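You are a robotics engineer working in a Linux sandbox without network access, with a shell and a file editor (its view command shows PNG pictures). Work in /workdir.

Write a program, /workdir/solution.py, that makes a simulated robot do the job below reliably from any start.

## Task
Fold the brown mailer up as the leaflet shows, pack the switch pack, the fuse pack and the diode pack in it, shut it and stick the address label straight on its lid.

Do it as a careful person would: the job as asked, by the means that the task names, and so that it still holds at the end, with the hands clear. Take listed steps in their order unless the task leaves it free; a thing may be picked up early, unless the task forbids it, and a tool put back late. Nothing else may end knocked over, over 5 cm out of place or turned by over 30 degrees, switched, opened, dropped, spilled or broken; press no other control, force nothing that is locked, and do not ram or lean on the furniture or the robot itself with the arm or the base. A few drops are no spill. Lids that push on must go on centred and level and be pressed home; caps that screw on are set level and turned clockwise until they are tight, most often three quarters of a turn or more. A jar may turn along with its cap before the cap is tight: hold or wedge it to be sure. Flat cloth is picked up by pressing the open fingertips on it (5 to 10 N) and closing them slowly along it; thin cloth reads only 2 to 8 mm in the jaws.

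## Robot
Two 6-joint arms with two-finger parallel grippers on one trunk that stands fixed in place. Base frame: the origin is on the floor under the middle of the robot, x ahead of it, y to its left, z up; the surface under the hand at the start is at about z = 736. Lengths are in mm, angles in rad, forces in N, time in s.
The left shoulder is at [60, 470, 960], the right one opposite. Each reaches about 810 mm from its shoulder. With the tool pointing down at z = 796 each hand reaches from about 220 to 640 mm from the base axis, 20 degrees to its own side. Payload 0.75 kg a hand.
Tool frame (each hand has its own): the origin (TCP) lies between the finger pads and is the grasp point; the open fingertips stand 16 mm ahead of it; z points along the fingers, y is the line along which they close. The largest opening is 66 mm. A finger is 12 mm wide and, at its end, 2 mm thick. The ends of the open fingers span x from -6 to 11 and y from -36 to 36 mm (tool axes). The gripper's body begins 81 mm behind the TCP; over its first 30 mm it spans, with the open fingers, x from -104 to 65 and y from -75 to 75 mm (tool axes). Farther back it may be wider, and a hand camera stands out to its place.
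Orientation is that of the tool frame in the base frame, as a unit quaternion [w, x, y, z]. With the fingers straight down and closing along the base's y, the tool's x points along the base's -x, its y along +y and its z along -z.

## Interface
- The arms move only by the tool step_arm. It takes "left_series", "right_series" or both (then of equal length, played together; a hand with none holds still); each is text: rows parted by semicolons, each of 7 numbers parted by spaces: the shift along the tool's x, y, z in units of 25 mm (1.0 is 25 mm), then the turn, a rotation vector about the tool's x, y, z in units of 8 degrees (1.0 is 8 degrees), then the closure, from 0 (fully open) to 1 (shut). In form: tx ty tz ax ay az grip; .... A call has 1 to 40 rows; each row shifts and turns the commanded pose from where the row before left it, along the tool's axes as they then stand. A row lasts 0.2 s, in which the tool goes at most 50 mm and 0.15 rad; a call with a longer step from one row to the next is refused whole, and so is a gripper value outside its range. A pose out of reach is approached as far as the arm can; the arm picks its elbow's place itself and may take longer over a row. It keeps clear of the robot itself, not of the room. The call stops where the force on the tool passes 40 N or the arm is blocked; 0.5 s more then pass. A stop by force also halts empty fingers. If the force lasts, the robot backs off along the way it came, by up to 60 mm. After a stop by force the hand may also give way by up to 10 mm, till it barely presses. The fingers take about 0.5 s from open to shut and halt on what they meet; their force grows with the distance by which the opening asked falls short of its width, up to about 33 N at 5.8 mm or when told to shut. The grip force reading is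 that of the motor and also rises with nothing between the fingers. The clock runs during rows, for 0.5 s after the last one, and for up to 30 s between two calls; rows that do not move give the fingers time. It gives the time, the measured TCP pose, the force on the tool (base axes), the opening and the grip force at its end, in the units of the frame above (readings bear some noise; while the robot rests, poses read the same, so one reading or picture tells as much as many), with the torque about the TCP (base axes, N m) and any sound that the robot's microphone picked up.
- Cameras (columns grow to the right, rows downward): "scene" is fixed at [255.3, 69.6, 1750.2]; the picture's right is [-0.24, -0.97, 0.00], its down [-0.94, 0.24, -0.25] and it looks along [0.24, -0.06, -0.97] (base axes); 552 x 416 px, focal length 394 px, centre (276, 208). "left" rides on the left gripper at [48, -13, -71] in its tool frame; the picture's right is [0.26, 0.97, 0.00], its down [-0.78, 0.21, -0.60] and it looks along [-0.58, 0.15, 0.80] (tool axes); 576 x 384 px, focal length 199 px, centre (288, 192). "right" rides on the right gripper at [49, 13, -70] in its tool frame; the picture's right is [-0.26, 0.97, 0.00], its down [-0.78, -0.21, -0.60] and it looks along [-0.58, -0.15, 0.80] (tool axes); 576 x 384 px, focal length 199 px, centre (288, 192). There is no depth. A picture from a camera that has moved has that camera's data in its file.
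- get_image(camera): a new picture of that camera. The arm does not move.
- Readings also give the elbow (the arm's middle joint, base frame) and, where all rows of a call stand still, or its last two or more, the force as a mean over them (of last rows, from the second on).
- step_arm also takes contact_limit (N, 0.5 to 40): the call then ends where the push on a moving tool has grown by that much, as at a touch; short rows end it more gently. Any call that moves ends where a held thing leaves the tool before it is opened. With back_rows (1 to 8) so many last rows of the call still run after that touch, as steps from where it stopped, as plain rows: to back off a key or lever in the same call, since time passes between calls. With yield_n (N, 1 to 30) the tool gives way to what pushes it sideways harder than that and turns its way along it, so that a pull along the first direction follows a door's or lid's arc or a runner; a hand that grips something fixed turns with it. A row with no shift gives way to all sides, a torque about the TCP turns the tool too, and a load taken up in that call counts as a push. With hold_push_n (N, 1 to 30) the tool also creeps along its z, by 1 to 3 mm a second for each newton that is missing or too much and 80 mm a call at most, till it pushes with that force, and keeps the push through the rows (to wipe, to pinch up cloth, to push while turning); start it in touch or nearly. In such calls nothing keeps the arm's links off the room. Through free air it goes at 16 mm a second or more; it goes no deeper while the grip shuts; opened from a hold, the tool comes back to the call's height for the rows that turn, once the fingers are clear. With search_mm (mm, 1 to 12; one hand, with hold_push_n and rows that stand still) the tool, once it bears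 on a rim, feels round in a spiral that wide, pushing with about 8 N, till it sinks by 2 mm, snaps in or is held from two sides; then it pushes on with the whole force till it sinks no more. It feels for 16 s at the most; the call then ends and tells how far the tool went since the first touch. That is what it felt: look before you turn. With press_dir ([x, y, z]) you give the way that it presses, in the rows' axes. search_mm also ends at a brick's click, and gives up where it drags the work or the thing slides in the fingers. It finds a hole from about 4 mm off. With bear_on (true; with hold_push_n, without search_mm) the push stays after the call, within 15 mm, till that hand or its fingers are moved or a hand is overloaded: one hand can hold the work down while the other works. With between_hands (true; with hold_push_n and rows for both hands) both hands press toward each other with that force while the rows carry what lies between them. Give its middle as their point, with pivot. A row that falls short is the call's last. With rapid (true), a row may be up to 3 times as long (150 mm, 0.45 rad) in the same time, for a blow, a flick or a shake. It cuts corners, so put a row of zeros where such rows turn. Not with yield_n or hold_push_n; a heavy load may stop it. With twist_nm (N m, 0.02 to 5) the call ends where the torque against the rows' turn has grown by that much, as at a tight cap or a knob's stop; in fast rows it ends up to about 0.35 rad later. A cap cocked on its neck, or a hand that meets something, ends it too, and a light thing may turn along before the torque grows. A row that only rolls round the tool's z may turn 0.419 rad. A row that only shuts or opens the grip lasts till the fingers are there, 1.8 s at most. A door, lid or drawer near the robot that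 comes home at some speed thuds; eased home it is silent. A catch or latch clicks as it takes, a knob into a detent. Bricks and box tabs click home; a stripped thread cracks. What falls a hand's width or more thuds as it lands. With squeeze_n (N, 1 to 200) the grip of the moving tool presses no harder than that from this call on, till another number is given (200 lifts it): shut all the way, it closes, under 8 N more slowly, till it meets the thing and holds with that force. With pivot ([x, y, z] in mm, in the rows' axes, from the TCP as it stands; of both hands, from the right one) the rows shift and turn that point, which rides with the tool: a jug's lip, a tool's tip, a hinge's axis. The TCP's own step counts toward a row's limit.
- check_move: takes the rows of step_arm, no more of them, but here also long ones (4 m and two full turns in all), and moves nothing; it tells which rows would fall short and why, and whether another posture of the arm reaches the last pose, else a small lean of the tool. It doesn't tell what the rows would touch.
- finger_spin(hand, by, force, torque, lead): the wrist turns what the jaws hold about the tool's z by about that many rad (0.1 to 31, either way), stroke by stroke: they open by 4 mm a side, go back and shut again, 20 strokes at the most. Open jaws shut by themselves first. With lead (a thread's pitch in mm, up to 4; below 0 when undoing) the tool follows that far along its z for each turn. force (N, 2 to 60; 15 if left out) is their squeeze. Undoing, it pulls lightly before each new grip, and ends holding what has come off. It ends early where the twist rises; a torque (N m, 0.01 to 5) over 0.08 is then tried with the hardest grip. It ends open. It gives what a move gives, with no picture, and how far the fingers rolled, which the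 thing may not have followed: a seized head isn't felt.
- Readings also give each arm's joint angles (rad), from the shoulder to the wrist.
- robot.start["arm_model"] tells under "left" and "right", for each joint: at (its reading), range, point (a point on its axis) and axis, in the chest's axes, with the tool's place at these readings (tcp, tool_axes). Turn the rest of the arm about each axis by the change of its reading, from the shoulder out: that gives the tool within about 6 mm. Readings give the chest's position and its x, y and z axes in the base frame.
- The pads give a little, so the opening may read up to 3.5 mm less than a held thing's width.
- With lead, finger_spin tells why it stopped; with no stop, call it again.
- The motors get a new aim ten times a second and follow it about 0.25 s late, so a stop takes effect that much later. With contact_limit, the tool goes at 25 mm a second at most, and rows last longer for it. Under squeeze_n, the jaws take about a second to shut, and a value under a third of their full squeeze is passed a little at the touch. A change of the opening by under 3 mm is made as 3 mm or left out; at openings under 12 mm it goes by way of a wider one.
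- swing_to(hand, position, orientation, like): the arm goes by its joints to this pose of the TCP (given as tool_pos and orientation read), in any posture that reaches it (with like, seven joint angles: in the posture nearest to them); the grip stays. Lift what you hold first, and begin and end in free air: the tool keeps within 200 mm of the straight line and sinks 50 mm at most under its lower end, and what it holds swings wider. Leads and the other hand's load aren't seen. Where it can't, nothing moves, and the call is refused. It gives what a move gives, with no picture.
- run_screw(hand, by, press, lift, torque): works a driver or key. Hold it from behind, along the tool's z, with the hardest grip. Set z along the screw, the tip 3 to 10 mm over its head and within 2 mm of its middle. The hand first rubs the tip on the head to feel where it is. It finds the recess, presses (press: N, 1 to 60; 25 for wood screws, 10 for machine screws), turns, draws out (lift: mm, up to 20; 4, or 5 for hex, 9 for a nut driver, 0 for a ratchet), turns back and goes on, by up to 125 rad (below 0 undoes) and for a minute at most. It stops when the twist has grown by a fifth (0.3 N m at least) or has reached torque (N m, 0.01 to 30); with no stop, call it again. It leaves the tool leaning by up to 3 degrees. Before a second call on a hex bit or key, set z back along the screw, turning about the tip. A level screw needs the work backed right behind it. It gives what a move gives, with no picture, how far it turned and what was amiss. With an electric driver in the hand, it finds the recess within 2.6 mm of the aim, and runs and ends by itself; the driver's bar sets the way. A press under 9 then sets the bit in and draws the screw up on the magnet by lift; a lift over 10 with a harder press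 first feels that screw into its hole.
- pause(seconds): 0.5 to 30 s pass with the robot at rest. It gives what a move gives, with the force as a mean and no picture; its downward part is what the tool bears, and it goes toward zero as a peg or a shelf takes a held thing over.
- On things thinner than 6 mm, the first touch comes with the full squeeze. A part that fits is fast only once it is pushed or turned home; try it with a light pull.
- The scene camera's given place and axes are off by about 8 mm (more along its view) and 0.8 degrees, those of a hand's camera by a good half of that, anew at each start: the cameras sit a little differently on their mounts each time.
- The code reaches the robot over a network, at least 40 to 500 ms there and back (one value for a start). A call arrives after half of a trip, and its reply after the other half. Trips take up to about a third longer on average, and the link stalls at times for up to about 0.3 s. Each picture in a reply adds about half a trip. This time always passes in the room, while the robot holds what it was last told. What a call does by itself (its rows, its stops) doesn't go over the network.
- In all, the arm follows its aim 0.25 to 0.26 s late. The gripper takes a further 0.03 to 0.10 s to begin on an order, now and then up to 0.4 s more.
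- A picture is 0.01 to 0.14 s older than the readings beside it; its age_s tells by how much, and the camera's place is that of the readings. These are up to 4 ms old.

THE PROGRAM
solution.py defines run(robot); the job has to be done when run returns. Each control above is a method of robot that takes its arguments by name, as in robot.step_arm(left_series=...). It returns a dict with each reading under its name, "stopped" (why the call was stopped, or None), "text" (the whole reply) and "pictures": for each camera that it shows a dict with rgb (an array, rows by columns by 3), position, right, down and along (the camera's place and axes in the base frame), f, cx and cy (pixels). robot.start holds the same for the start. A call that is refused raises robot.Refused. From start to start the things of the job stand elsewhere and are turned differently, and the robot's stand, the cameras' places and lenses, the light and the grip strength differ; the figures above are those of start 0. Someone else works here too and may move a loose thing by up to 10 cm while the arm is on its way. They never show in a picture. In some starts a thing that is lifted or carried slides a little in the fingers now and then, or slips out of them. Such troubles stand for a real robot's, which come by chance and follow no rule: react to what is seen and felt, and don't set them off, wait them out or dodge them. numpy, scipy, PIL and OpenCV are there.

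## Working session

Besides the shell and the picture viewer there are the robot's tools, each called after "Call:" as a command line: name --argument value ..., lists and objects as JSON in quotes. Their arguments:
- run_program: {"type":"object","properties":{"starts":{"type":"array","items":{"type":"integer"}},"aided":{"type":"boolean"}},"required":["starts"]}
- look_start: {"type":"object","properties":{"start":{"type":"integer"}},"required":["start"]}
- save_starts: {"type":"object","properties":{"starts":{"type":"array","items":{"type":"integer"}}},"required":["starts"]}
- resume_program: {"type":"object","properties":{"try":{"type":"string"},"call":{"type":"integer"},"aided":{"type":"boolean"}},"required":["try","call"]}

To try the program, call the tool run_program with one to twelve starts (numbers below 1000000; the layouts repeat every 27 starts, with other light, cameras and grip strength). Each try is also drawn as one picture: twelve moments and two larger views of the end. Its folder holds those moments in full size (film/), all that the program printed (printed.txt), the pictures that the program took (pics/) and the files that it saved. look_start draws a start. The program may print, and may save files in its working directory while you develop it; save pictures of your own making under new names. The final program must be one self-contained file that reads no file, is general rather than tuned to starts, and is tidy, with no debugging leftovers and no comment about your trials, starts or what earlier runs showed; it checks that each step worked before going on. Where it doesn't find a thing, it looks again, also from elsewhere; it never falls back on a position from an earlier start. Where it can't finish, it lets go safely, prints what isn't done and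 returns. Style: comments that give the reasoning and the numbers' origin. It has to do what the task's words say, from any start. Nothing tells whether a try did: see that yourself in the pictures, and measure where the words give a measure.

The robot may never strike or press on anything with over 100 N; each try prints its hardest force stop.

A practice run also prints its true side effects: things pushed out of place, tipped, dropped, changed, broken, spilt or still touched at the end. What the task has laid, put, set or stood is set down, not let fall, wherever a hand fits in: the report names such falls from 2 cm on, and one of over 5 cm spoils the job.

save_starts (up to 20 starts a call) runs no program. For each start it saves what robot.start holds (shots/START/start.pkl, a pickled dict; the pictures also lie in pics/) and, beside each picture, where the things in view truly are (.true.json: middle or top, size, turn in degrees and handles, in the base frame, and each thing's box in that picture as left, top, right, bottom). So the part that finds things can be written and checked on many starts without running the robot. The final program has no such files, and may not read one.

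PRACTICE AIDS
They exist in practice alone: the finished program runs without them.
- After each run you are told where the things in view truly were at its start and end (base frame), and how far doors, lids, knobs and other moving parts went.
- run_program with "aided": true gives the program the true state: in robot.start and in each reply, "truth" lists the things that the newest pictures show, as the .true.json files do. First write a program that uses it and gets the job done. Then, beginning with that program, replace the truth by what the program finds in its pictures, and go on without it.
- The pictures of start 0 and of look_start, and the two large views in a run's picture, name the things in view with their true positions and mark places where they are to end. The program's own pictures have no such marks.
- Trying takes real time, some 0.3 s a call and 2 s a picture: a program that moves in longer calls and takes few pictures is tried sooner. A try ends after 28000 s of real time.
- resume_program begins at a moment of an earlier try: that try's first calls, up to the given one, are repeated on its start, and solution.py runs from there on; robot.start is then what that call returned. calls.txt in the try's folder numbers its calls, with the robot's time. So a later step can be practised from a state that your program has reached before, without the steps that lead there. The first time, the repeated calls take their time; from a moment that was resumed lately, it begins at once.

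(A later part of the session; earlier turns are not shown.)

```bash
cd /workdir && cat dev/x_job.py dev/hooks.py dev/aid.py | cut -c1-220; cat dev/ed.py; cat dev/resume.txt
```

```text
def main(robot):
    b=begin(robot,Job); b.work(); b.finish(); log('DONE',f'{time.time()-SPY.t0:.0f}s real')
# ---- development hooks (not part of the final program) ----
import pickle, time, os, sys, traceback, json
np.set_printoptions(suppress=True, linewidth=220, precision=1)
SHORT={'bottom':'tip','front wall':'F','back wall':'B','right front ear':'RFe','right back ear':'RBe','left front ear':'LFe','left back ear':'LBe','right outer wall':'Ro','right wall top':'Rt','right inner wall':'Ri','le
def tname(n): return 'brown mailer '+{'tuck':'tuck flap','right wing':'right lid wing','left wing':'left lid wing'}.get(n,n)
def astr(A): return ' '.join(f'{SHORT[k]}{v:.0f}' for k,v in A.items() if k in SHORT and abs(v)>1.5)
B=None
class Spy:
    def __init__(s,robot,n=0):
        s.r=robot; s.start=robot.start; s.Refused=robot.Refused; s.n=n; s.truth={}; s.fresh={}; s.f=open('log.txt','w',buffering=1); s.pk=open('log.pkl','wb'); s.t=0; s.t0=time.time(); s.note(robot.start)
        global SPY; SPY=s
    def note(s,r):
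        s.fresh={t['name']:t for t in r.get('truth') or []}; s.truth.update(s.fresh); s.t=r.get('time',s.t)
    def __getattr__(s,k):
        if k.startswith('__'): raise AttributeError(k)
        def call(**kw):
            r=getattr(s.r,k)(**kw); s.n+=1; s.note(r)
            e={a:b for a,b in r.items() if a!='pictures'}; e.update(n=s.n,call=k,camera=kw.get('camera'),cmd=B and {a.name:(a.sent,a.q,a.sense,a.push,a.zero,a.trim,a.foot,a.mount) for a in B.rig.arms},mailer=B and B.mail
            pickle.dump(e,s.pk); s.pk.flush()
            if r.get('stopped'): log('STOP',r['stopped'][11:50])
            for l in r.get('text','').split('\n'):
                if 'heard' in l or 'short' in l: INFO.append(l[:40].replace('heard: ','')+str(s.n))
            return r
        return call
    def angles(s):
        A={n:s.truth[tname(n)]['now'] for n in NAMES if tname(n) in s.truth}; t=s.truth.get('brown mailer',{}).get('tilt',0)
        return dict(A,bottom=t*(t>12))
    def tstr(s):
        m=s.truth.get('brown mailer')
        return (f"M{[int(v) for v in m['centre']]}/{m['yaw']:.0f}/{m['tilt']:.0f} " if m else '')+astr(s.angles())
def log(*a): print(SPY.n,f'{SPY.t:.0f}s',*a,file=SPY.f)
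def save(b,tag):
    rig=b.rig
    st=dict(n=SPY.n,truth=SPY.truth,arms=[dict(a.__dict__,load=a.load and (a.load.name,tuple(a.load.grip),a.load.width,a.load.origin)) for a in rig.arms],rig={k:v for k,v in rig.__dict__.items() if k not in('robot','left
            pose=b.mailer.pose,angles=b.mailer.angles,room=b.room.__dict__,rest={k:v for k,v in b.__dict__.items() if k not in('rig','mailer','room')})
    import gzip; pickle.dump(st,gzip.open(f'state_{SPY.n}.gz','wb',1)); log('SAVED',tag)
def load(b):
    """resume: find the saved state whose readings equal robot.start"""
    import gzip,glob
    me=os.getcwd().split('_')[-1]
    for f in [os.environ['STATE']] if 'STATE' in os.environ else [f for f in open('/workdir/dev/resume.txt').read().split() if f.split('/')[0].split('_')[-1]==me]:
        st=pickle.load(gzip.open(f'/workdir/runs/{f}.gz' if '/' in f else f'/workdir/mock/{f}.gz'))
        if all(norm(np.subtract(st['arms'][0]['reply'][k],SPY.start[k]))<3 for k in('left_tool_pos','right_tool_pos')) and abs(st['arms'][0]['reply']['time']-SPY.start['time'])<10: break
    else: raise SystemExit('no state matches')
    SPY.n=st['n']; SPY.truth={**st['truth'],**SPY.truth}
    for a,d in zip(b.rig.arms,st['arms']): a.habits=np.zeros((2,6)); a.load=None; a.__dict__.update(d); a.load=a.load and Load(a.load[0],Ways(*a.load[1]),a.load[2],a.load[-1])
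    b.rig.clicks=0; b.rig.squeeze=200; b.delivered=set(); b.label=None; b.latched=set(); b.wanted=None; b.cleared=st['angles']['back wall']>5; b.tries=Counter(); b.attempted={}; b.rig.__dict__.update(st['rig']); b.mailer
    if 'things' not in st['rest']: b.things=dict(b.packs,label=b.label); del b.packs; b.label=None
    b.room.put_packs(b.things,b.wanted)
def ps(p): return f'({p[0,3]:.1f},{p[1,3]:.1f})/{yaw_of(p):.1f}'
def wstr(p):
    w=p.stroke.ways; a=w.axes[p.way]; z=-a[:3,2]; az=heading(z); el=np.degrees(np.arcsin(np.clip(z[2],-1,1))); r=-yaw_of(inverse(leaning(az,el,0))@a)%360
    return f'{p.arm.name[0].upper()}@{w.spot[p.way].round().astype(int).tolist()} az{az:.0f} el{el:.0f} r{r:.0f} f{w.follow[p.way]}'.replace(', ',',')
def tipm(b,arm,finger=0,gap=OPEN): return apply(inverse(b.mailer.pose)@arm.tool(),fingertip(finger,gap))
def fm(b,arm): return rotate(inverse(b.mailer.pose),arm.reading('wrist_force')).round()
def trace(cls,name,show):
    f=getattr(cls,name)
    def g(self,*a,**k):
        r=f(self,*a,**k); t=show(self,r,*a,**k)
        if t: log(name,t)
        return r
    setattr(cls,name,g)
trace(Packer,'carry_over',lambda b,r,n,s,e:INFO.append(f"{n[0]}{s.anchor[:2,3].astype(int).tolist()}>{e.anchor[:2,3].astype(int).tolist()}".replace(' ','')))
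trace(Packer,'draw_out',lambda b,r,*a:INFO.append(f'draw{SPY.n}'))
def _room(b,f=Job.make_room):
    INFO[:]=[]
    try: f(b)
    finally: log('FOLD room',*INFO)
Job.make_room=_room
def errs(b):
    if not SPY.truth: return ''
    T=SPY.angles(); M=b.mailer.angles; f=lambda A,n:A.get(n,0)+(A.get(PANELS[n].parent,0) if 'inner' in n else 0)
    e=' '.join(f'{SHORT[n]}{f(M,n)-f(T,n):+.0f}' for n in NAMES if 'top' not in n and abs(f(M,n)-f(T,n))>8); m=SPY.truth['brown mailer']
    d=norm(b.mailer.corners('bottom').mean(0)[:2]-m['centre'][:2]); y=wrap(yaw_of(b.mailer.pose)-m['yaw'])
    return e+(f' d{d:.0f}/{y:.0f}' if d>11 or abs(y)>4 else '')
LAST=['']
def show_look(b,r,*a,**k):
    e=errs(b); key=re.sub(r'[-+0-9]','',e)
    if e and key!=LAST[0]: INFO.append(f'ERR{SPY.n}[{e}]')
    LAST[0]=key
    return f'{len(a)} fit{r:.0f} {ps(b.mailer.pose)} {astr(b.mailer.angles)} | {e}'
trace(Bench,'look',show_look)
trace(Bench,'fit_arms',lambda b,r,s:f'{len(s)} sightings')
trace(Handler,'drag',lambda b,r,parts,track:ps(track[-1]))
trace(Handler,'engage',lambda b,r,*a,**k:' '.join(map(wstr,r)))
def begin(robot,cls):
    global B
    if robot.start['time']>1:
        B=b=cls.__new__(cls); b.rig=Rig.__new__(Rig); b.rig.robot=Spy(robot); b.rig.left,b.rig.right=b.rig.arms=[Arm.__new__(Arm) for _ in range(2)]; load(b)
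    else:
        B=b=cls(Spy(robot))
        b.set_up(); save(b,'cal')
    return b
def run(robot):
    try: main(robot)
    except Exception: log(' < '.join(f'{f.name}:{f.lineno}' for f in traceback.extract_tb(sys.exc_info()[2])[::-1]),repr(sys.exc_info()[1]))
    raise SystemExit('test')
trace(Handler,'tow',lambda b,r,parts,track:wstr(parts[0])+ps(track[-1]))
def fine(name,rows=8):
    """log the true angles every few rows of this method"""
    f=getattr(Handler,name)
    def g(b,*a,**k):
        global CALL_ROWS
        CALL_ROWS=rows; take=Rig.take; seen=[SPY.angles()]; o=[]
        def t(s,r):
            take(s,r); A=SPY.angles(); d={n:v for n,v in A.items() if abs(v-seen[0].get(n,0))>2.5}
            if d: seen[0].update(d); m=SPY.truth['brown mailer']; o.append(' '.join(f'{SHORT[k]}{v:.0f}' for k,v in d.items())+(f" T{m['tilt']:.0f}" if m['tilt']>1.5 else ''))
        Rig.take=t
        try: return f(b,*a,**k)
        finally:
            CALL_ROWS=40; Rig.take=take
            if o: log(name,'|'.join(o))
    setattr(Handler,name,g)
def _rec(b,*a,f=Job.recover):
    save(b,''); INFO[:]=[]; f(b,*a)
    if INFO: log('recover',*INFO)
Job.recover=_rec
def tpk(b,n):
    t=SPY.truth.get('address label' if n=='label' else n)
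    return f"{apply(inverse(b.mailer.pose),t['centre']).round().astype(int).tolist()}/{wrap(t['yaw']-yaw_of(b.mailer.pose),180):.0f}/{t.get('tilt',0):.0f}".replace(' ','') if t else ''
INFO=[]
trace(Packer,'pick_up',lambda b,r,n,p:INFO.append(f"pick{SPY.n}{p.arm.name[0]}"))
trace(Packer,'find',lambda b,r,n:INFO.append(f'seen{(inverse(b.mailer.pose)@r)[:2,3].round().astype(int).tolist()}/{wrap(yaw_of(inverse(b.mailer.pose)@r),180):.0f} {tpk(b,n)}'))
_fold=Job.fold; _deliver=Job.deliver; _perform=Job.perform
def fold(b,step,f):
    ang=lambda:SPY.angles() if SPY.truth else b.mailer.angles
    save(b,''); A=ang(); n=SPY.n; INFO[:]=[]
    try: _fold(b,step,f)
    finally: log('FOLD',n,step.name.replace('the ','').replace('fold ','').replace('right','R').replace('left','L'),*INFO,'>',' '.join(f'{SHORT[k]}{v:.0f}' for k,v in ang().items() if abs(v-A.get(k,0))>5))
def perform(b,*a):
    save(b,''); INFO.append(f'@{SPY.n}'); _perform(b,*a)
def deliver(b,n):
    save(b,''); k=SPY.n; INFO[:]=[]
    try: _deliver(b,n)
    finally: log('DELIVER',k,n,*INFO)
def lay(b,f=Job.lay_label):
    save(b,''); k=SPY.n; INFO[:]=[]
    try: f(b)
    finally: log('DELIVER',k,'label',*INFO,b.label is not None and f'seen{b.label[:2,3].round().astype(int).tolist()}/{wrap(yaw_of(b.label),180):.0f}',tpk(b,'label'))
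def dab(b,f=Job.dab_label):
    save(b,''); k=SPY.n; INFO[:]=[]
    try: f(b)
    finally: log('DELIVER',k,'dab',*INFO)
Job.lay_label=lay; Job.dab_label=dab
trace(Packer,'apply_label',lambda b,r,*p:INFO.append(' '.join(map(wstr,p))))
Job.fold=fold; Job.deliver=deliver; Job.perform=perform
trace(Handler,'drag',lambda b,r,parts,track:INFO.append('dD'[len(parts)-1]))
trace(Handler,'tow',lambda b,r,parts,track:INFO.append('t'))
def print(*a,file=None):
    import builtins
    builtins.print(*a,file=file) if file or not str(a[:1]).startswith("('While") else log('SETBACK',str(a[0]).split(': ',1)[-1].split('(')[0])
def sub(f,a,b):
    import glob
    f=glob.glob(f'/workdir/src/{f}*.py')[0] if f[0].isdigit() else '/workdir/'+f
    s=open(f).read(); assert s.count(a)==1,(f,a,s.count(a)); open(f,'w').write(s.replace(a,b))
143_start124/state_513 143_start113/state_684 143_start119/state_207
```

```bash
cd /workdir && python3 - <<'E'
exec(open('dev/ed.py').read())
sub('75','cost=ways.follow / 60 + 5 * ways.axes[:, 0, 2] ** 4)','cost=ways.follow / 60 + 25 * ways.axes[:, 0, 2] ** 8)')
E
N=6 ./go.sh x_job 11 && (P=1 nohup ./all.sh x_job > /tmp/all.txt 2>&1 &) ; sleep 5
```

```text
362 1034s engage R@[30,214,0] az70 el0 r90 f0 L@[-82,-36,66] az-150 el43 r225 f0
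374 1066s FOLD 361 shut lid @362 > 
394 1122s DELIVER 374 label pick380l L@[-8,-12,66] az-135 el13 r270 f0 R@[40,16,66] az90 el68 r180 f0 seen[18, 2]/0 [-336,-149,76]/27/0
395 1127s engage R@[18,2,66] az150 el80 r270 f0
404 1158s DELIVER 394 dab @395
405 1163s DONE 54s real
```

Call:
run_program --starts '[135,137,139,142,143,150,152,154,155,156,159,160]' --aided true

```text
start 135: the program crashed; ended at 1771 s after 867 calls; force stops 0; side effects: none; picture: runs/145_start135/film.png
truly, at the start (base frame, mm): brown mailer middle [406.0, -111.0, 733.0], turned -129.0 degrees; switch pack middle [404.0, 105.0, 739.0], turned 122.0 degrees; brown mailer inside top [410.0, -113.0, 734.0], turned -129.0 degrees; fuse pack middle [424.0, 185.0, 739.0], turned -158.0 degrees; diode pack middle [598.0, 109.0, 739.0], turned -28.0 degrees; address label middle [674.0, 129.0, 807.0], turned -113.0 degrees; brown mailer front wall middle [342.0, -59.0, 733.0], turned to 0.0 degrees (shut 90.0, open 0.0); brown mailer right front ear middle [279.0, -139.0, 733.0], turned to -0.0 degrees (shut 90.0, open 0.0); brown mailer right outer wall middle [334.0, -200.0, 733.0], turned to -0.0 degrees (shut 90.0, open 0.0); brown mailer right wall top middle [312.0, -228.0, 733.0], turned to -0.0 degrees (shut 90.0, open 0.0); brown mailer left front ear middle [407.0, 20.0, 733.0], turned to -0.0 degrees (shut 90.0, open 0.0); brown mailer back wall middle [471.0, -163.0, 733.0], turned to -0.0 degrees (shut 90.0, open 0.0); brown mailer left outer wall middle [479.0, -21.0, 733.0], turned to -0.0 degrees (shut 90.0, open 0.0); brown mailer right back ear middle [405.0, -242.0, 733.0], turned to 0.0 degrees (shut 90.0, open 0.0); brown mailer right inner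 wall middle [291.0, -254.0, 733.0], turned to -0.0 degrees (shut 90.0, open 0.0); brown mailer left wall top middle [501.0, 6.0, 733.0], turned to -0.0 degrees (shut 90.0, open 0.0)
truly, at the end (base frame, mm): address label middle [465.0, -142.0, 795.0], turned -132.0 degrees; thumb screw middle [447.0, -608.0, 790.0], turned -99.0 degrees; thumb screw middle [425.0, -748.0, 790.0], turned -99.0 degrees; case cover middle [446.0, -710.0, 791.0], turned -99.0 degrees; torch body middle [446.0, -710.0, 768.0], turned -99.0 degrees; grip clip middle [498.0, -682.0, 775.0], turned -99.0 degrees; scrap tray middle [277.0, -882.0, 744.0], turned -99.0 degrees; dead battery middle [473.0, -920.0, 746.0], turned -93.0 degrees
truly, parts that move: brown mailer front wall turns from 90 (shut) to 0 (open) degrees: 0 at the start, -0.1 to 136.4 on the way, 89.2 at the end; brown mailer right front ear turns from 90 (shut) to 0 (open) degrees: -0 at the start, -2.3 to 128.4 on the way, 89.4 at the end; brown mailer right outer wall turns from 90 (shut) to 0 (open) degrees: -0 at the start, -0.1 to 90.4 on the way, 89.6 at the end; brown mailer right wall top turns from 90 (shut) to 0 (open) degrees: -0 at the start, -0.1 to 144.2 on the way, 85.9 at the end; brown mailer left front ear turns from 90 (shut) to 0 (open) degrees: -0 at the start, -2.4 to 126.7 on the way, 89.4 at the end; brown mailer back wall turns from 90 (shut) to 0 (open) degrees: -0 at the start, -0 to 139.9 on the way, 91.2 at the end; brown mailer left outer wall turns from 90 (shut) to 0 (open) degrees: -0 at the start, -0 to 90.4 on the way, 89.6 at the end; brown mailer right back ear turns from 90 (shut) to 0 (open) degrees: 0 at the start, -7.6 to 144.3 on the way, 89.5 at the end
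The mailer is packed, shut and labelled.
test

start 137: the program crashed; ended at 1478 s after 673 calls; force stops 0; side effects: none; picture: runs/145_start137/film.png
truly, at the start (base frame, mm): brown mailer middle [334.0, -116.0, 746.0], turned -86.0 degrees; switch pack middle [418.0, 158.0, 752.0], turned 167.0 degrees; brown mailer inside top [338.0, -116.0, 747.0], turned -86.0 degrees; fuse pack middle [510.0, 154.0, 752.0], turned 154.0 degrees; diode pack middle [340.0, 193.0, 752.0], turned -176.0 degrees; address label middle [586.0, 145.0, 820.0], turned -88.0 degrees; brown mailer front wall middle [251.0, -123.0, 746.0], turned to 0.0 degrees (shut 90.0, open 0.0); brown mailer left front ear middle [244.0, -21.0, 746.0], turned to -0.0 degrees (shut 90.0, open 0.0); brown mailer left outer wall middle [325.0, -2.0, 746.0], turned to -0.0 degrees (shut 90.0, open 0.0); brown mailer left wall top middle [322.0, 33.0, 746.0], turned to -0.0 degrees (shut 90.0, open 0.0); brown mailer back wall middle [417.0, -110.0, 746.0], turned to -0.0 degrees (shut 90.0, open 0.0); brown mailer right front ear middle [260.0, -225.0, 746.0], turned to -0.0 degrees (shut 90.0, open 0.0); brown mailer left back ear middle [407.0, -8.0, 746.0], turned to 0.0 degrees (shut 90.0, open 0.0); label feeder middle [646.0, 147.0, 782.0], turned -88.0 degrees; brown mailer right outer wall middle [343.0, -231.0, 746.0], turned to -0.0 degrees (shut 90.0, open 0.0); brown mailer left inner wall middle [319.0, 67.0, 746.0], turned to -0.0 degrees (shut 90.0, open 0.0)
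truly, at the end (base frame, mm): address label middle [412.0, -153.0, 808.0], turned -136.0 degrees; thumb screw middle [288.0, -681.0, 803.0], turned -104.0 degrees; thumb screw middle [322.0, -543.0, 803.0], turned -104.0 degrees; case cover middle [312.0, -645.0, 804.0], turned -104.0 degrees; grip clip middle [367.0, -622.0, 788.0], turned -104.0 degrees; torch body middle [312.0, -645.0, 781.0], turned -104.0 degrees; dead battery middle [323.0, -856.0, 759.0], turned -98.0 degrees; scrap tray middle [130.0, -802.0, 757.0], turned -104.0 degrees; leaflet middle [591.0, -720.0, 877.0], turned -104.0 degrees
truly, parts that move: brown mailer front wall turns from 90 (shut) to 0 (open) degrees: 0 at the start, -0.2 to 136.2 on the way, 89.2 at the end; brown mailer left front ear turns from 90 (shut) to 0 (open) degrees: -0 at the start, -2.2 to 144.8 on the way, 89.4 at the end; brown mailer left outer wall turns from 90 (shut) to 0 (open) degrees: -0 at the start, -0 to 90.4 on the way, 89.6 at the end; brown mailer left wall top turns from 90 (shut) to 0 (open) degrees: -0 at the start, -0 to 145.9 on the way, 94.8 at the end; brown mailer back wall turns from 90 (shut) to 0 (open) degrees: -0 at the start, -0 to 138.7 on the way, 91.2 at the end; brown mailer right front ear turns from 90 (shut) to 0 (open) degrees: -0 at the start, -2 to 123.6 on the way, 89.4 at the end; brown mailer left back ear turns from 90 (shut) to 0 (open) degrees: 0 at the start, -0.9 to 143.6 on the way, 89.4 at the end; brown mailer right outer wall turns from 90 (shut) to 0 (open) degrees: -0 at the start, -0.5 to 90.4 on the way, 89.6 at the end
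The mailer is packed, shut and labelled.
test

start 139: the program crashed; ended at 2192 s after 1142 calls; force stops 0; side effects: none; picture: runs/145_start139/film.png
truly, at the start (base frame, mm): brown mailer middle [489.0, -13.0, 748.0], turned -41.0 degrees; switch pack middle [248.0, 195.0, 754.0], turned 121.0 degrees; brown mailer inside top [492.0, -10.0, 749.0], turned -41.0 degrees; fuse pack middle [587.0, 286.0, 754.0], turned -130.0 degrees; diode pack middle [346.0, 277.0, 754.0], turned -25.0 degrees; address label middle [461.0, 338.0, 822.0], turned -44.0 degrees; brown mailer left front ear middle [358.0, -8.0, 748.0], turned to -0.0 degrees (shut 90.0, open 0.0); brown mailer left wall top middle [376.0, 85.0, 748.0], turned to -0.0 degrees (shut 90.0, open 0.0); brown mailer left inner wall middle [350.0, 107.0, 748.0], turned to -0.0 degrees (shut 90.0, open 0.0); brown mailer left outer wall middle [402.0, 62.0, 748.0], turned to -0.0 degrees (shut 90.0, open 0.0); label feeder middle [503.0, 381.0, 784.0], turned -44.0 degrees; brown mailer front wall middle [435.0, -76.0, 748.0], turned to 0.0 degrees (shut 90.0, open 0.0); brown mailer left back ear middle [465.0, 116.0, 748.0], turned to 0.0 degrees (shut 90.0, open 0.0); brown mailer left lid wing middle [524.0, 174.0, 748.0], turned to 0.0 degrees (shut 90.0, open 0.0); brown mailer back wall middle [544.0, 50.0, 748.0], turned to -0.0 degrees (shut 90.0, open 0.0); brown mailer right front ear middle [514.0, -141.0, 748.0], turned to -0.0 degrees (shut 90.0, open 0.0)
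truly, at the end (base frame, mm): brown mailer middle [466.0, -27.0, 748.0], turned -134.0 degrees; switch pack middle [488.0, -1.0, 757.0], turned -46.0 degrees; brown mailer inside top [469.0, -30.0, 749.0], turned -134.0 degrees; fuse pack middle [462.0, -27.0, 757.0], turned 133.0 degrees; diode pack middle [438.0, -53.0, 757.0], turned 133.0 degrees; address label middle [461.0, 338.0, 822.0], turned -44.0 degrees; brown mailer tuck flap middle [499.0, -58.0, 933.0], turned to 41.5 degrees (shut 90.0, open 0.0); brown mailer right lid wing middle [440.0, -103.0, 863.0], turned to 87.7 degrees (shut 90.0, open 0.0); brown mailer lid middle [507.0, -67.0, 861.0], turned to -4.9 degrees (shut 90.0, open 0.0); brown mailer right wall top middle [410.0, -84.0, 811.0], turned to 94.8 degrees (shut 90.0, open 0.0); brown mailer left lid wing middle [541.0, 0.0, 863.0], turned to 91.4 degrees (shut 90.0, open 0.0); brown mailer right outer wall middle [408.0, -86.0, 780.0], turned to 89.6 degrees (shut 90.0, open 0.0); brown mailer right inner wall middle [413.0, -81.0, 780.0], turned to 84.5 degrees (shut 90.0, open 0.0); brown mailer front wall middle [430.0, 9.0, 779.0], turned to 90.4 degrees (shut 90.0, open 0.0); brown mailer back wall middle [503.0, -63.0, 780.0], turned to 89.4 degrees (shut 90.0, open 0.0); brown mailer left wall top middle [523.0, 31.0, 811.0], turned to 95.0 degrees (shut 90.0, open 0.0)
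truly, parts that move: brown mailer left front ear turns from 90 (shut) to 0 (open) degrees: -0 at the start, -3.2 to 123.5 on the way, 89.5 at the end; brown mailer left wall top turns from 90 (shut) to 0 (open) degrees: -0 at the start, -0.1 to 145.8 on the way, 95 at the end; brown mailer left inner wall turns from 90 (shut) to 0 (open) degrees: -0 at the start, -0 to 94 on the way, 84.4 at the end; brown mailer left outer wall turns from 90 (shut) to 0 (open) degrees: -0 at the start, -0 to 90.4 on the way, 89.6 at the end; brown mailer front wall turns from 90 (shut) to 0 (open) degrees: 0 at the start, -0.5 to 137.1 on the way, 90.4 at the end; brown mailer left back ear turns from 90 (shut) to 0 (open) degrees: 0 at the start, -0.9 to 145.5 on the way, 89.4 at the end; brown mailer left lid wing turns from 90 (shut) to 0 (open) degrees: 0 at the start, -2.5 to 160.9 on the way, 91.4 at the end; brown mailer back wall turns from 90 (shut) to 0 (open) degrees: -0 at the start, -0 to 139.7 on the way, 89.4 at the end
test

start 142: the program crashed; ended at 1498 s after 678 calls; force stops 2, the hardest at 40 N; side effects: none; picture: runs/145_start142/film.png
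truly, at the start (base frame, mm): brown mailer middle [351.0, -141.0, 736.0], turned -96.0 degrees; switch pack middle [277.0, 38.0, 743.0], turned -58.0 degrees; brown mailer inside top [355.0, -141.0, 738.0], turned -96.0 degrees; fuse pack middle [323.0, 204.0, 743.0], turned -1.0 degrees; diode pack middle [436.0, 105.0, 743.0], turned -26.0 degrees; address label middle [576.0, 47.0, 810.0], turned -91.0 degrees; brown mailer back wall middle [434.0, -150.0, 736.0], turned to -0.0 degrees (shut 90.0, open 0.0); brown mailer right back ear middle [422.0, -252.0, 736.0], turned to 0.0 degrees (shut 90.0, open 0.0); brown mailer right outer wall middle [339.0, -255.0, 736.0], turned to -0.0 degrees (shut 90.0, open 0.0); brown mailer front wall middle [269.0, -132.0, 736.0], turned to 0.0 degrees (shut 90.0, open 0.0); brown mailer right wall top middle [336.0, -290.0, 736.0], turned to -0.0 degrees (shut 90.0, open 0.0); brown mailer lid middle [515.0, -158.0, 736.0], turned to -0.0 degrees (shut 90.0, open 0.0); brown mailer left back ear middle [443.0, -48.0, 736.0], turned to 0.0 degrees (shut 90.0, open 0.0); brown mailer right front ear middle [259.0, -234.0, 736.0], turned to -0.0 degrees (shut 90.0, open 0.0); brown mailer left outer wall middle [363.0, -27.0, 736.0], turned to -0.0 degrees (shut 90.0, open 0.0); brown mailer right lid wing middle [505.0, -253.0, 736.0], turned to 0.0 degrees (shut 90.0, open 0.0)
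truly, at the end (base frame, mm): address label middle [436.0, 159.0, 799.0], turned -45.0 degrees; thumb screw middle [417.0, -625.0, 793.0], turned -95.0 degrees; thumb screw middle [405.0, -766.0, 793.0], turned -95.0 degrees; case cover middle [423.0, -728.0, 794.0], turned -95.0 degrees; torch body middle [423.0, -728.0, 771.0], turned -95.0 degrees; grip clip middle [474.0, -696.0, 778.0], turned -95.0 degrees; brown mailer left wall top middle [363.0, 224.0, 799.0], turned to 87.2 degrees (shut 90.0, open 0.0); brown mailer left outer wall middle [361.0, 226.0, 768.0], turned to 89.6 degrees (shut 90.0, open 0.0); brown mailer left inner wall middle [366.0, 221.0, 769.0], turned to 92.1 degrees (shut 90.0, open 0.0); brown mailer lid middle [420.0, 167.0, 797.0], turned to 91.5 degrees (shut 90.0, open 0.0); brown mailer back wall middle [456.0, 203.0, 768.0], turned to 91.2 degrees (shut 90.0, open 0.0); scrap tray middle [268.0, -911.0, 747.0], turned -95.0 degrees; brown mailer tuck flap middle [385.0, 133.0, 767.0], turned to 88.1 degrees (shut 90.0, open 0.0); brown mailer front wall middle [383.0, 130.0, 767.0], turned to 89.2 degrees (shut 90.0, open 0.0)
truly, parts that move: brown mailer back wall turns from 90 (shut) to 0 (open) degrees: -0 at the start, -0 to 138.4 on the way, 91.2 at the end; brown mailer right back ear turns from 90 (shut) to 0 (open) degrees: 0 at the start, -5.5 to 145.3 on the way, 89.4 at the end; brown mailer right outer wall turns from 90 (shut) to 0 (open) degrees: -0 at the start, -0 to 90.4 on the way, 89.6 at the end; brown mailer front wall turns from 90 (shut) to 0 (open) degrees: 0 at the start, 0 to 136.3 on the way, 89.2 at the end; brown mailer right wall top turns from 90 (shut) to 0 (open) degrees: -0 at the start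, -0.1 to 140.6 on the way, 94.8 at the end; brown mailer lid turns from 90 (shut) to 0 (open) degrees: -0 at the start, -1.5 to 91.5 on the way, 91.5 at the end; brown mailer left back ear turns from 90 (shut) to 0 (open) degrees: 0 at the start, -1 to 142.7 on the way, 89.5 at the end; brown mailer right front ear turns from 90 (shut) to 0 (open) degrees: -0 at the start, -2.2 to 130.8 on the way, 89.4 at the end
The mailer is packed, shut and labelled.
test

start 143: the program crashed; ended at 1472 s after 673 calls; force stops 0; side effects: none; picture: runs/145_start143/film.png
truly, at the start (base frame, mm): brown mailer middle [460.0, -242.0, 744.0], turned 3.0 degrees; switch pack middle [305.0, 65.0, 750.0], turned 39.0 degrees; brown mailer inside top [460.0, -238.0, 745.0], turned 3.0 degrees; fuse pack middle [399.0, 77.0, 750.0], turned 27.0 degrees; diode pack middle [413.0, 158.0, 750.0], turned 112.0 degrees; address label middle [541.0, 6.0, 818.0], turned -60.0 degrees; brown mailer tuck flap middle [446.0, -1.0, 744.0], turned to -0.0 degrees (shut 90.0, open 0.0); brown mailer left outer wall middle [346.0, -249.0, 744.0], turned to -0.0 degrees (shut 90.0, open 0.0); brown mailer left wall top middle [311.0, -251.0, 744.0], turned to -0.0 degrees (shut 90.0, open 0.0); brown mailer left back ear middle [353.0, -167.0, 744.0], turned to 0.0 degrees (shut 90.0, open 0.0); brown mailer left lid wing middle [356.0, -84.0, 744.0], turned to 0.0 degrees (shut 90.0, open 0.0); brown mailer left inner wall middle [277.0, -253.0, 744.0], turned to -0.0 degrees (shut 90.0, open 0.0); brown mailer left front ear middle [363.0, -330.0, 744.0], turned to -0.0 degrees (shut 90.0, open 0.0); brown mailer lid middle [451.0, -78.0, 744.0], turned to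 -0.0 degrees (shut 90.0, open 0.0); brown mailer back wall middle [456.0, -159.0, 744.0], turned to -0.0 degrees (shut 90.0, open 0.0); brown mailer front wall middle [465.0, -325.0, 744.0], turned to 0.0 degrees (shut 90.0, open 0.0)
truly, at the end (base frame, mm): address label middle [388.0, -207.0, 806.0], turned -135.0 degrees; thumb screw middle [493.0, -678.0, 801.0], turned -89.0 degrees; case cover middle [510.0, -779.0, 802.0], turned -89.0 degrees; thumb screw middle [496.0, -820.0, 801.0], turned -89.0 degrees; torch body middle [510.0, -779.0, 779.0], turned -89.0 degrees; grip clip middle [556.0, -742.0, 786.0], turned -89.0 degrees; brown mailer right wall top middle [342.0, -246.0, 807.0], turned to 81.9 degrees (shut 90.0, open 0.0)
truly, parts that move: brown mailer tuck flap turns from 90 (shut) to 0 (open) degrees: -0 at the start, -0.2 to 88.2 on the way, 88.1 at the end; brown mailer left outer wall turns from 90 (shut) to 0 (open) degrees: -0 at the start, -0 to 90.4 on the way, 89.6 at the end; brown mailer left wall top turns from 90 (shut) to 0 (open) degrees: -0 at the start, -0.1 to 147.4 on the way, 94.8 at the end; brown mailer left back ear turns from 90 (shut) to 0 (open) degrees: 0 at the start, -1 to 141.8 on the way, 89.4 at the end; brown mailer left lid wing turns from 90 (shut) to 0 (open) degrees: 0 at the start, -2.4 to 159.3 on the way, 90.2 at the end; brown mailer left inner wall turns from 90 (shut) to 0 (open) degrees: -0 at the start, -0 to 94.1 on the way, 84.5 at the end; brown mailer left front ear turns from 90 (shut) to 0 (open) degrees: -0 at the start, -1.5 to 147 on the way, 89.4 at the end; brown mailer lid turns from 90 (shut) to 0 (open) degrees: -0 at the start, -2.1 to 91.5 on the way, 91.5 at the end
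The mailer is packed, shut and labelled.
test

start 150: the program crashed; ended at 1747 s after 826 calls; force stops 0; side effects: none; picture: runs/145_start150/film.png
truly, at the start (base frame, mm): brown mailer middle [416.0, -266.0, 732.0], turned -137.0 degrees; switch pack middle [288.0, 96.0, 739.0], turned -41.0 degrees; brown mailer inside top [418.0, -268.0, 734.0], turned -137.0 degrees; fuse pack middle [432.0, 160.0, 739.0], turned -66.0 degrees; diode pack middle [355.0, -29.0, 739.0], turned -125.0 degrees; address label middle [516.0, -33.0, 806.0], turned -67.0 degrees; brown mailer right back ear middle [397.0, -395.0, 732.0], turned to 0.0 degrees (shut 90.0, open 0.0); brown mailer back wall middle [473.0, -326.0, 732.0], turned to -0.0 degrees (shut 90.0, open 0.0); brown mailer right lid wing middle [459.0, -450.0, 732.0], turned to 0.0 degrees (shut 90.0, open 0.0); brown mailer right outer wall middle [332.0, -344.0, 732.0], turned to -0.0 degrees (shut 90.0, open 0.0); label feeder middle [572.0, -10.0, 768.0], turned -67.0 degrees; brown mailer lid middle [528.0, -385.0, 732.0], turned to -0.0 degrees (shut 90.0, open 0.0); brown mailer right wall top middle [307.0, -368.0, 732.0], turned to -0.0 degrees (shut 90.0, open 0.0); brown mailer left front ear middle [434.0, -136.0, 732.0], turned to -0.0 degrees (shut 90.0, open 0.0); brown mailer right inner wall middle [282.0, -392.0, 732.0], turned to -0.0 degrees (shut 90.0, open 0.0); brown mailer left back ear middle [546.0, -255.0, 732.0], turned to 0.0 degrees (shut 90.0, open 0.0)
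truly, at the end (base frame, mm): address label middle [353.0, -175.0, 795.0], turned -122.0 degrees; thumb screw middle [469.0, -680.0, 789.0], turned -86.0 degrees; case cover middle [491.0, -780.0, 790.0], turned -86.0 degrees; thumb screw middle [479.0, -821.0, 789.0], turned -86.0 degrees; grip clip middle [536.0, -741.0, 774.0], turned -86.0 degrees; torch body middle [491.0, -780.0, 768.0], turned -86.0 degrees
truly, parts that move: brown mailer right back ear turns from 90 (shut) to 0 (open) degrees: 0 at the start, -8.3 to 141 on the way, 89.5 at the end; brown mailer back wall turns from 90 (shut) to 0 (open) degrees: -0 at the start, -0 to 140.2 on the way, 91.2 at the end; brown mailer right lid wing turns from 90 (shut) to 0 (open) degrees: 0 at the start, 0 to 161.5 on the way, 91.3 at the end; brown mailer right outer wall turns from 90 (shut) to 0 (open) degrees: -0 at the start, -0.6 to 90.4 on the way, 89.6 at the end; brown mailer lid turns from 90 (shut) to 0 (open) degrees: -0 at the start, -3.5 to 91.5 on the way, 91.5 at the end; brown mailer right wall top turns from 90 (shut) to 0 (open) degrees: -0 at the start, -0.1 to 141.5 on the way, 93.3 at the end; brown mailer left front ear turns from 90 (shut) to 0 (open) degrees: -0 at the start, -2.5 to 123.2 on the way, 89.4 at the end; brown mailer right inner wall turns from 90 (shut) to 0 (open) degrees: -0 at the start, -0 to 98.2 on the way, 86.1 at the end
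The mailer is packed, shut and labelled.
test

start 152: the program crashed; ended at 1371 s after 689 calls; force stops 0; side effects: none; picture: runs/145_start152/film.png
truly, at the start (base frame, mm): brown mailer middle [391.0, -250.0, 734.0], turned -43.0 degrees; switch pack middle [385.0, 54.0, 741.0], turned -99.0 degrees; brown mailer inside top [393.0, -247.0, 736.0], turned -43.0 degrees; fuse pack middle [395.0, 162.0, 741.0], turned -154.0 degrees; diode pack middle [508.0, 96.0, 741.0], turned -83.0 degrees; address label middle [587.0, 139.0, 808.0], turned -124.0 degrees; brown mailer left outer wall middle [306.0, -172.0, 734.0], turned to -0.0 degrees (shut 90.0, open 0.0); brown mailer back wall middle [447.0, -188.0, 734.0], turned to -0.0 degrees (shut 90.0, open 0.0); brown mailer left back ear middle [370.0, -120.0, 734.0], turned to 0.0 degrees (shut 90.0, open 0.0); brown mailer left wall top middle [280.0, -148.0, 734.0], turned to -0.0 degrees (shut 90.0, open 0.0); brown mailer front wall middle [335.0, -311.0, 734.0], turned to 0.0 degrees (shut 90.0, open 0.0); brown mailer left front ear middle [260.0, -240.0, 734.0], turned to -0.0 degrees (shut 90.0, open 0.0); brown mailer left inner wall middle [255.0, -125.0, 734.0], turned to -0.0 degrees (shut 90.0, open 0.0); brown mailer left lid wing middle [432.0, -64.0, 734.0], turned to 0.0 degrees (shut 90.0, open 0.0); brown mailer lid middle [502.0, -128.0, 734.0], turned to -0.0 degrees (shut 90.0, open 0.0); brown mailer right back ear middle [521.0, -259.0, 734.0], turned to 0.0 degrees (shut 90.0, open 0.0)
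truly, at the end (base frame, mm): address label middle [456.0, -180.0, 797.0], turned -129.0 degrees; thumb screw middle [457.0, -647.0, 791.0], turned -95.0 degrees; case cover middle [464.0, -750.0, 792.0], turned -95.0 degrees; thumb screw middle [446.0, -788.0, 791.0], turned -95.0 degrees; torch body middle [464.0, -750.0, 770.0], turned -95.0 degrees; grip clip middle [514.0, -718.0, 776.0], turned -95.0 degrees; scrap tray middle [308.0, -933.0, 745.0], turned -95.0 degrees
truly, parts that move: brown mailer left outer wall turns from 90 (shut) to 0 (open) degrees: -0 at the start, -0 to 90.4 on the way, 89.6 at the end; brown mailer back wall turns from 90 (shut) to 0 (open) degrees: -0 at the start, -0 to 139.1 on the way, 91.2 at the end; brown mailer left back ear turns from 90 (shut) to 0 (open) degrees: 0 at the start, -1 to 143.2 on the way, 89.4 at the end; brown mailer left wall top turns from 90 (shut) to 0 (open) degrees: -0 at the start, -0 to 145.4 on the way, 94.8 at the end; brown mailer front wall turns from 90 (shut) to 0 (open) degrees: 0 at the start, -0.1 to 135 on the way, 89.2 at the end; brown mailer left front ear turns from 90 (shut) to 0 (open) degrees: -0 at the start, -1.2 to 125.6 on the way, 89.4 at the end; brown mailer left inner wall turns from 90 (shut) to 0 (open) degrees: -0 at the start, -0 to 94.8 on the way, 84.6 at the end; brown mailer left lid wing turns from 90 (shut) to 0 (open) degrees: 0 at the start, -3.4 to 159.9 on the way, 90 at the end
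The mailer is packed, shut and labelled.
test

start 154: the program crashed; ended at 1749 s after 934 calls; force stops 0; side effects: none; picture: runs/145_start154/film.png
truly, at the start (base frame, mm): brown mailer middle [368.0, -236.0, 743.0], turned -94.0 degrees; switch pack middle [511.0, 98.0, 749.0], turned -33.0 degrees; brown mailer inside top [372.0, -236.0, 744.0], turned -94.0 degrees; fuse pack middle [372.0, 166.0, 749.0], turned -145.0 degrees; diode pack middle [438.0, 32.0, 749.0], turned -7.0 degrees; address label middle [504.0, -7.0, 817.0], turned -110.0 degrees; brown mailer front wall middle [286.0, -230.0, 743.0], turned to 0.0 degrees (shut 90.0, open 0.0); brown mailer left outer wall middle [377.0, -121.0, 743.0], turned to -0.0 degrees (shut 90.0, open 0.0); brown mailer back wall middle [451.0, -242.0, 743.0], turned to -0.0 degrees (shut 90.0, open 0.0); brown mailer left front ear middle [294.0, -128.0, 743.0], turned to -0.0 degrees (shut 90.0, open 0.0); brown mailer left back ear middle [457.0, -140.0, 743.0], turned to 0.0 degrees (shut 90.0, open 0.0); brown mailer left wall top middle [379.0, -86.0, 743.0], turned to -0.0 degrees (shut 90.0, open 0.0); brown mailer right outer wall middle [360.0, -351.0, 743.0], turned to -0.0 degrees (shut 90.0, open 0.0); brown mailer right front ear middle [280.0, -332.0, 743.0], turned to -0.0 degrees (shut 90.0, open 0.0); brown mailer left inner wall middle [382.0, -53.0, 743.0], turned to -0.0 degrees (shut 90.0, open 0.0); brown mailer right back ear middle [442.0, -344.0, 743.0], turned to 0.0 degrees (shut 90.0, open 0.0)
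truly, at the end (base frame, mm): address label middle [301.0, -125.0, 805.0], turned -178.0 degrees; thumb screw middle [315.0, -659.0, 800.0], turned -104.0 degrees; case cover middle [305.0, -762.0, 801.0], turned -104.0 degrees; grip clip middle [360.0, -738.0, 785.0], turned -104.0 degrees; thumb screw middle [282.0, -797.0, 800.0], turned -104.0 degrees; torch body middle [305.0, -762.0, 778.0], turned -104.0 degrees; leaflet middle [585.0, -836.0, 874.0], turned -104.0 degrees; dead battery middle [316.0, -973.0, 756.0], turned -98.0 degrees; scrap tray middle [123.0, -919.0, 754.0], turned -104.0 degrees
truly, parts that move: brown mailer front wall turns from 90 (shut) to 0 (open) degrees: 0 at the start, 0 to 136 on the way, 89.2 at the end; brown mailer left outer wall turns from 90 (shut) to 0 (open) degrees: -0 at the start, -0 to 90.4 on the way, 89.6 at the end; brown mailer back wall turns from 90 (shut) to 0 (open) degrees: -0 at the start, -0 to 140.5 on the way, 91.2 at the end; brown mailer left front ear turns from 90 (shut) to 0 (open) degrees: -0 at the start, -1.8 to 143.3 on the way, 89.6 at the end; brown mailer left back ear turns from 90 (shut) to 0 (open) degrees: 0 at the start, -0.9 to 143.6 on the way, 89.4 at the end; brown mailer left wall top turns from 90 (shut) to 0 (open) degrees: -0 at the start, -0.2 to 148 on the way, 86.8 at the end; brown mailer right outer wall turns from 90 (shut) to 0 (open) degrees: -0 at the start, -0 to 90.3 on the way, 89.6 at the end; brown mailer right front ear turns from 90 (shut) to 0 (open) degrees: -0 at the start, -2 to 131.4 on the way, 89.5 at the end
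The mailer is packed, shut and labelled.
test

start 155: the program crashed; ended at 2295 s after 1041 calls; force stops 0; side effects: none; picture: runs/145_start155/film.png
truly, at the start (base frame, mm): brown mailer middle [334.0, -262.0, 744.0], turned -116.0 degrees; switch pack middle [325.0, -56.0, 750.0], turned -101.0 degrees; brown mailer inside top [338.0, -263.0, 745.0], turned -116.0 degrees; fuse pack middle [424.0, -11.0, 750.0], turned 173.0 degrees; diode pack middle [343.0, 75.0, 750.0], turned 162.0 degrees; address label middle [498.0, -41.0, 818.0], turned -98.0 degrees; brown mailer left inner wall middle [413.0, -96.0, 744.0], turned to -0.0 degrees (shut 90.0, open 0.0); brown mailer left wall top middle [399.0, -126.0, 744.0], turned to -0.0 degrees (shut 90.0, open 0.0); brown mailer left front ear middle [305.0, -134.0, 744.0], turned to -0.0 degrees (shut 90.0, open 0.0); label feeder middle [557.0, -49.0, 780.0], turned -98.0 degrees; brown mailer left outer wall middle [384.0, -158.0, 744.0], turned to -0.0 degrees (shut 90.0, open 0.0); brown mailer right lid wing middle [441.0, -418.0, 744.0], turned to 0.0 degrees (shut 90.0, open 0.0); brown mailer right back ear middle [364.0, -389.0, 744.0], turned to 0.0 degrees (shut 90.0, open 0.0); brown mailer lid middle [483.0, -332.0, 744.0], turned to -0.0 degrees (shut 90.0, open 0.0); brown mailer back wall middle [409.0, -297.0, 744.0], turned to -0.0 degrees (shut 90.0, open 0.0); brown mailer tuck flap middle [553.0, -366.0, 744.0], turned to -0.0 degrees (shut 90.0, open 0.0)
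truly, at the end (base frame, mm): brown mailer middle [275.0, 781.0, 69.0], turned -169.0 degrees; brown mailer inside top [274.0, 785.0, 67.0], turned -169.0 degrees; address label middle [498.0, -41.0, 818.0], turned -98.0 degrees; label feeder middle [557.0, -49.0, 780.0], turned -98.0 degrees
truly, parts that move: brown mailer left inner wall turns from 90 (shut) to 0 (open) degrees: -0 at the start, -0 to 97.1 on the way, 97.1 at the end; brown mailer left wall top turns from 90 (shut) to 0 (open) degrees: -0 at the start, -0.1 to 149.1 on the way, 82.2 at the end; brown mailer left front ear turns from 90 (shut) to 0 (open) degrees: -0 at the start, -2.9 to 123.3 on the way, 91.2 at the end; brown mailer left outer wall turns from 90 (shut) to 0 (open) degrees: -0 at the start, -0 to 90.6 on the way, 90.6 at the end; brown mailer right lid wing turns from 90 (shut) to 0 (open) degrees: 0 at the start, -0.1 to 160.8 on the way, 89.1 at the end; brown mailer right back ear turns from 90 (shut) to 0 (open) degrees: 0 at the start, -6.3 to 145.8 on the way, 89.5 at the end; brown mailer lid turns from 90 (shut) to 0 (open) degrees: -0 at the start, -1.6 to 91.3 on the way, 91 at the end; brown mailer back wall turns from 90 (shut) to 0 (open) degrees: -0 at the start, -0 to 139 on the way, 90.7 at the end
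test

start 156: the program crashed; ended at 1420 s after 661 calls; force stops 0; side effects: none; picture: runs/145_start156/film.png
truly, at the start (base frame, mm): brown mailer middle [437.0, -137.0, 739.0], turned 144.0 degrees; switch pack middle [385.0, 100.0, 745.0], turned 16.0 degrees; brown mailer inside top [434.0, -140.0, 740.0], turned 144.0 degrees; fuse pack middle [352.0, 211.0, 745.0], turned -13.0 degrees; diode pack middle [265.0, 87.0, 745.0], turned -39.0 degrees; address label middle [541.0, 95.0, 812.0], turned -114.0 degrees; brown mailer right back ear middle [306.0, -142.0, 739.0], turned to 0.0 degrees (shut 90.0, open 0.0); brown mailer right outer wall middle [344.0, -69.0, 739.0], turned to -0.0 degrees (shut 90.0, open 0.0); brown mailer right wall top middle [316.0, -48.0, 739.0], turned to -0.0 degrees (shut 90.0, open 0.0); brown mailer back wall middle [387.0, -204.0, 739.0], turned to -0.0 degrees (shut 90.0, open 0.0); brown mailer right lid wing middle [263.0, -213.0, 739.0], turned to 0.0 degrees (shut 90.0, open 0.0); brown mailer right inner wall middle [289.0, -28.0, 739.0], turned to -0.0 degrees (shut 90.0, open 0.0); brown mailer right front ear middle [402.0, -11.0, 739.0], turned to -0.0 degrees (shut 90.0, open 0.0); brown mailer lid middle [339.0, -269.0, 739.0], turned to -0.0 degrees (shut 90.0, open 0.0); brown mailer front wall middle [486.0, -70.0, 739.0], turned to 0.0 degrees (shut 90.0, open 0.0); brown mailer left back ear middle [471.0, -263.0, 739.0], turned to 0.0 degrees (shut 90.0, open 0.0)
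truly, at the end (base frame, mm): address label middle [380.0, -209.0, 801.0], turned -135.0 degrees; thumb screw middle [348.0, -621.0, 796.0], turned -98.0 degrees; case cover middle [348.0, -724.0, 797.0], turned -98.0 degrees; thumb screw middle [328.0, -762.0, 796.0], turned -98.0 degrees; grip clip middle [400.0, -696.0, 780.0], turned -98.0 degrees; torch body middle [348.0, -724.0, 774.0], turned -98.0 degrees; scrap tray middle [182.0, -898.0, 750.0], turned -98.0 degrees; leaflet middle [633.0, -772.0, 870.0], turned -98.0 degrees; dead battery middle [379.0, -933.0, 752.0], turned -92.0 degrees; brown mailer right wall top middle [332.0, -249.0, 802.0], turned to 86.2 degrees (shut 90.0, open 0.0)
truly, parts that move: brown mailer right back ear turns from 90 (shut) to 0 (open) degrees: 0 at the start, -6.7 to 141.7 on the way, 89.5 at the end; brown mailer right outer wall turns from 90 (shut) to 0 (open) degrees: -0 at the start, -0 to 90.4 on the way, 89.6 at the end; brown mailer right wall top turns from 90 (shut) to 0 (open) degrees: -0 at the start, -0.1 to 138.8 on the way, 86.2 at the end; brown mailer back wall turns from 90 (shut) to 0 (open) degrees: -0 at the start, -0 to 139.5 on the way, 91.2 at the end; brown mailer right lid wing turns from 90 (shut) to 0 (open) degrees: 0 at the start, -0.1 to 161.4 on the way, 91.5 at the end; brown mailer right inner wall turns from 90 (shut) to 0 (open) degrees: -0 at the start, -0 to 96.7 on the way, 93.1 at the end; brown mailer right front ear turns from 90 (shut) to 0 (open) degrees: -0 at the start, -3.7 to 149.6 on the way, 89.4 at the end; brown mailer lid turns from 90 (shut) to 0 (open) degrees: -0 at the start, -1.5 to 91.5 on the way, 91.5 at the end
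The mailer is packed, shut and labelled.
test

start 159: the program crashed; ended at 1467 s after 765 calls; force stops 0; side effects: none; picture: runs/145_start159/film.png
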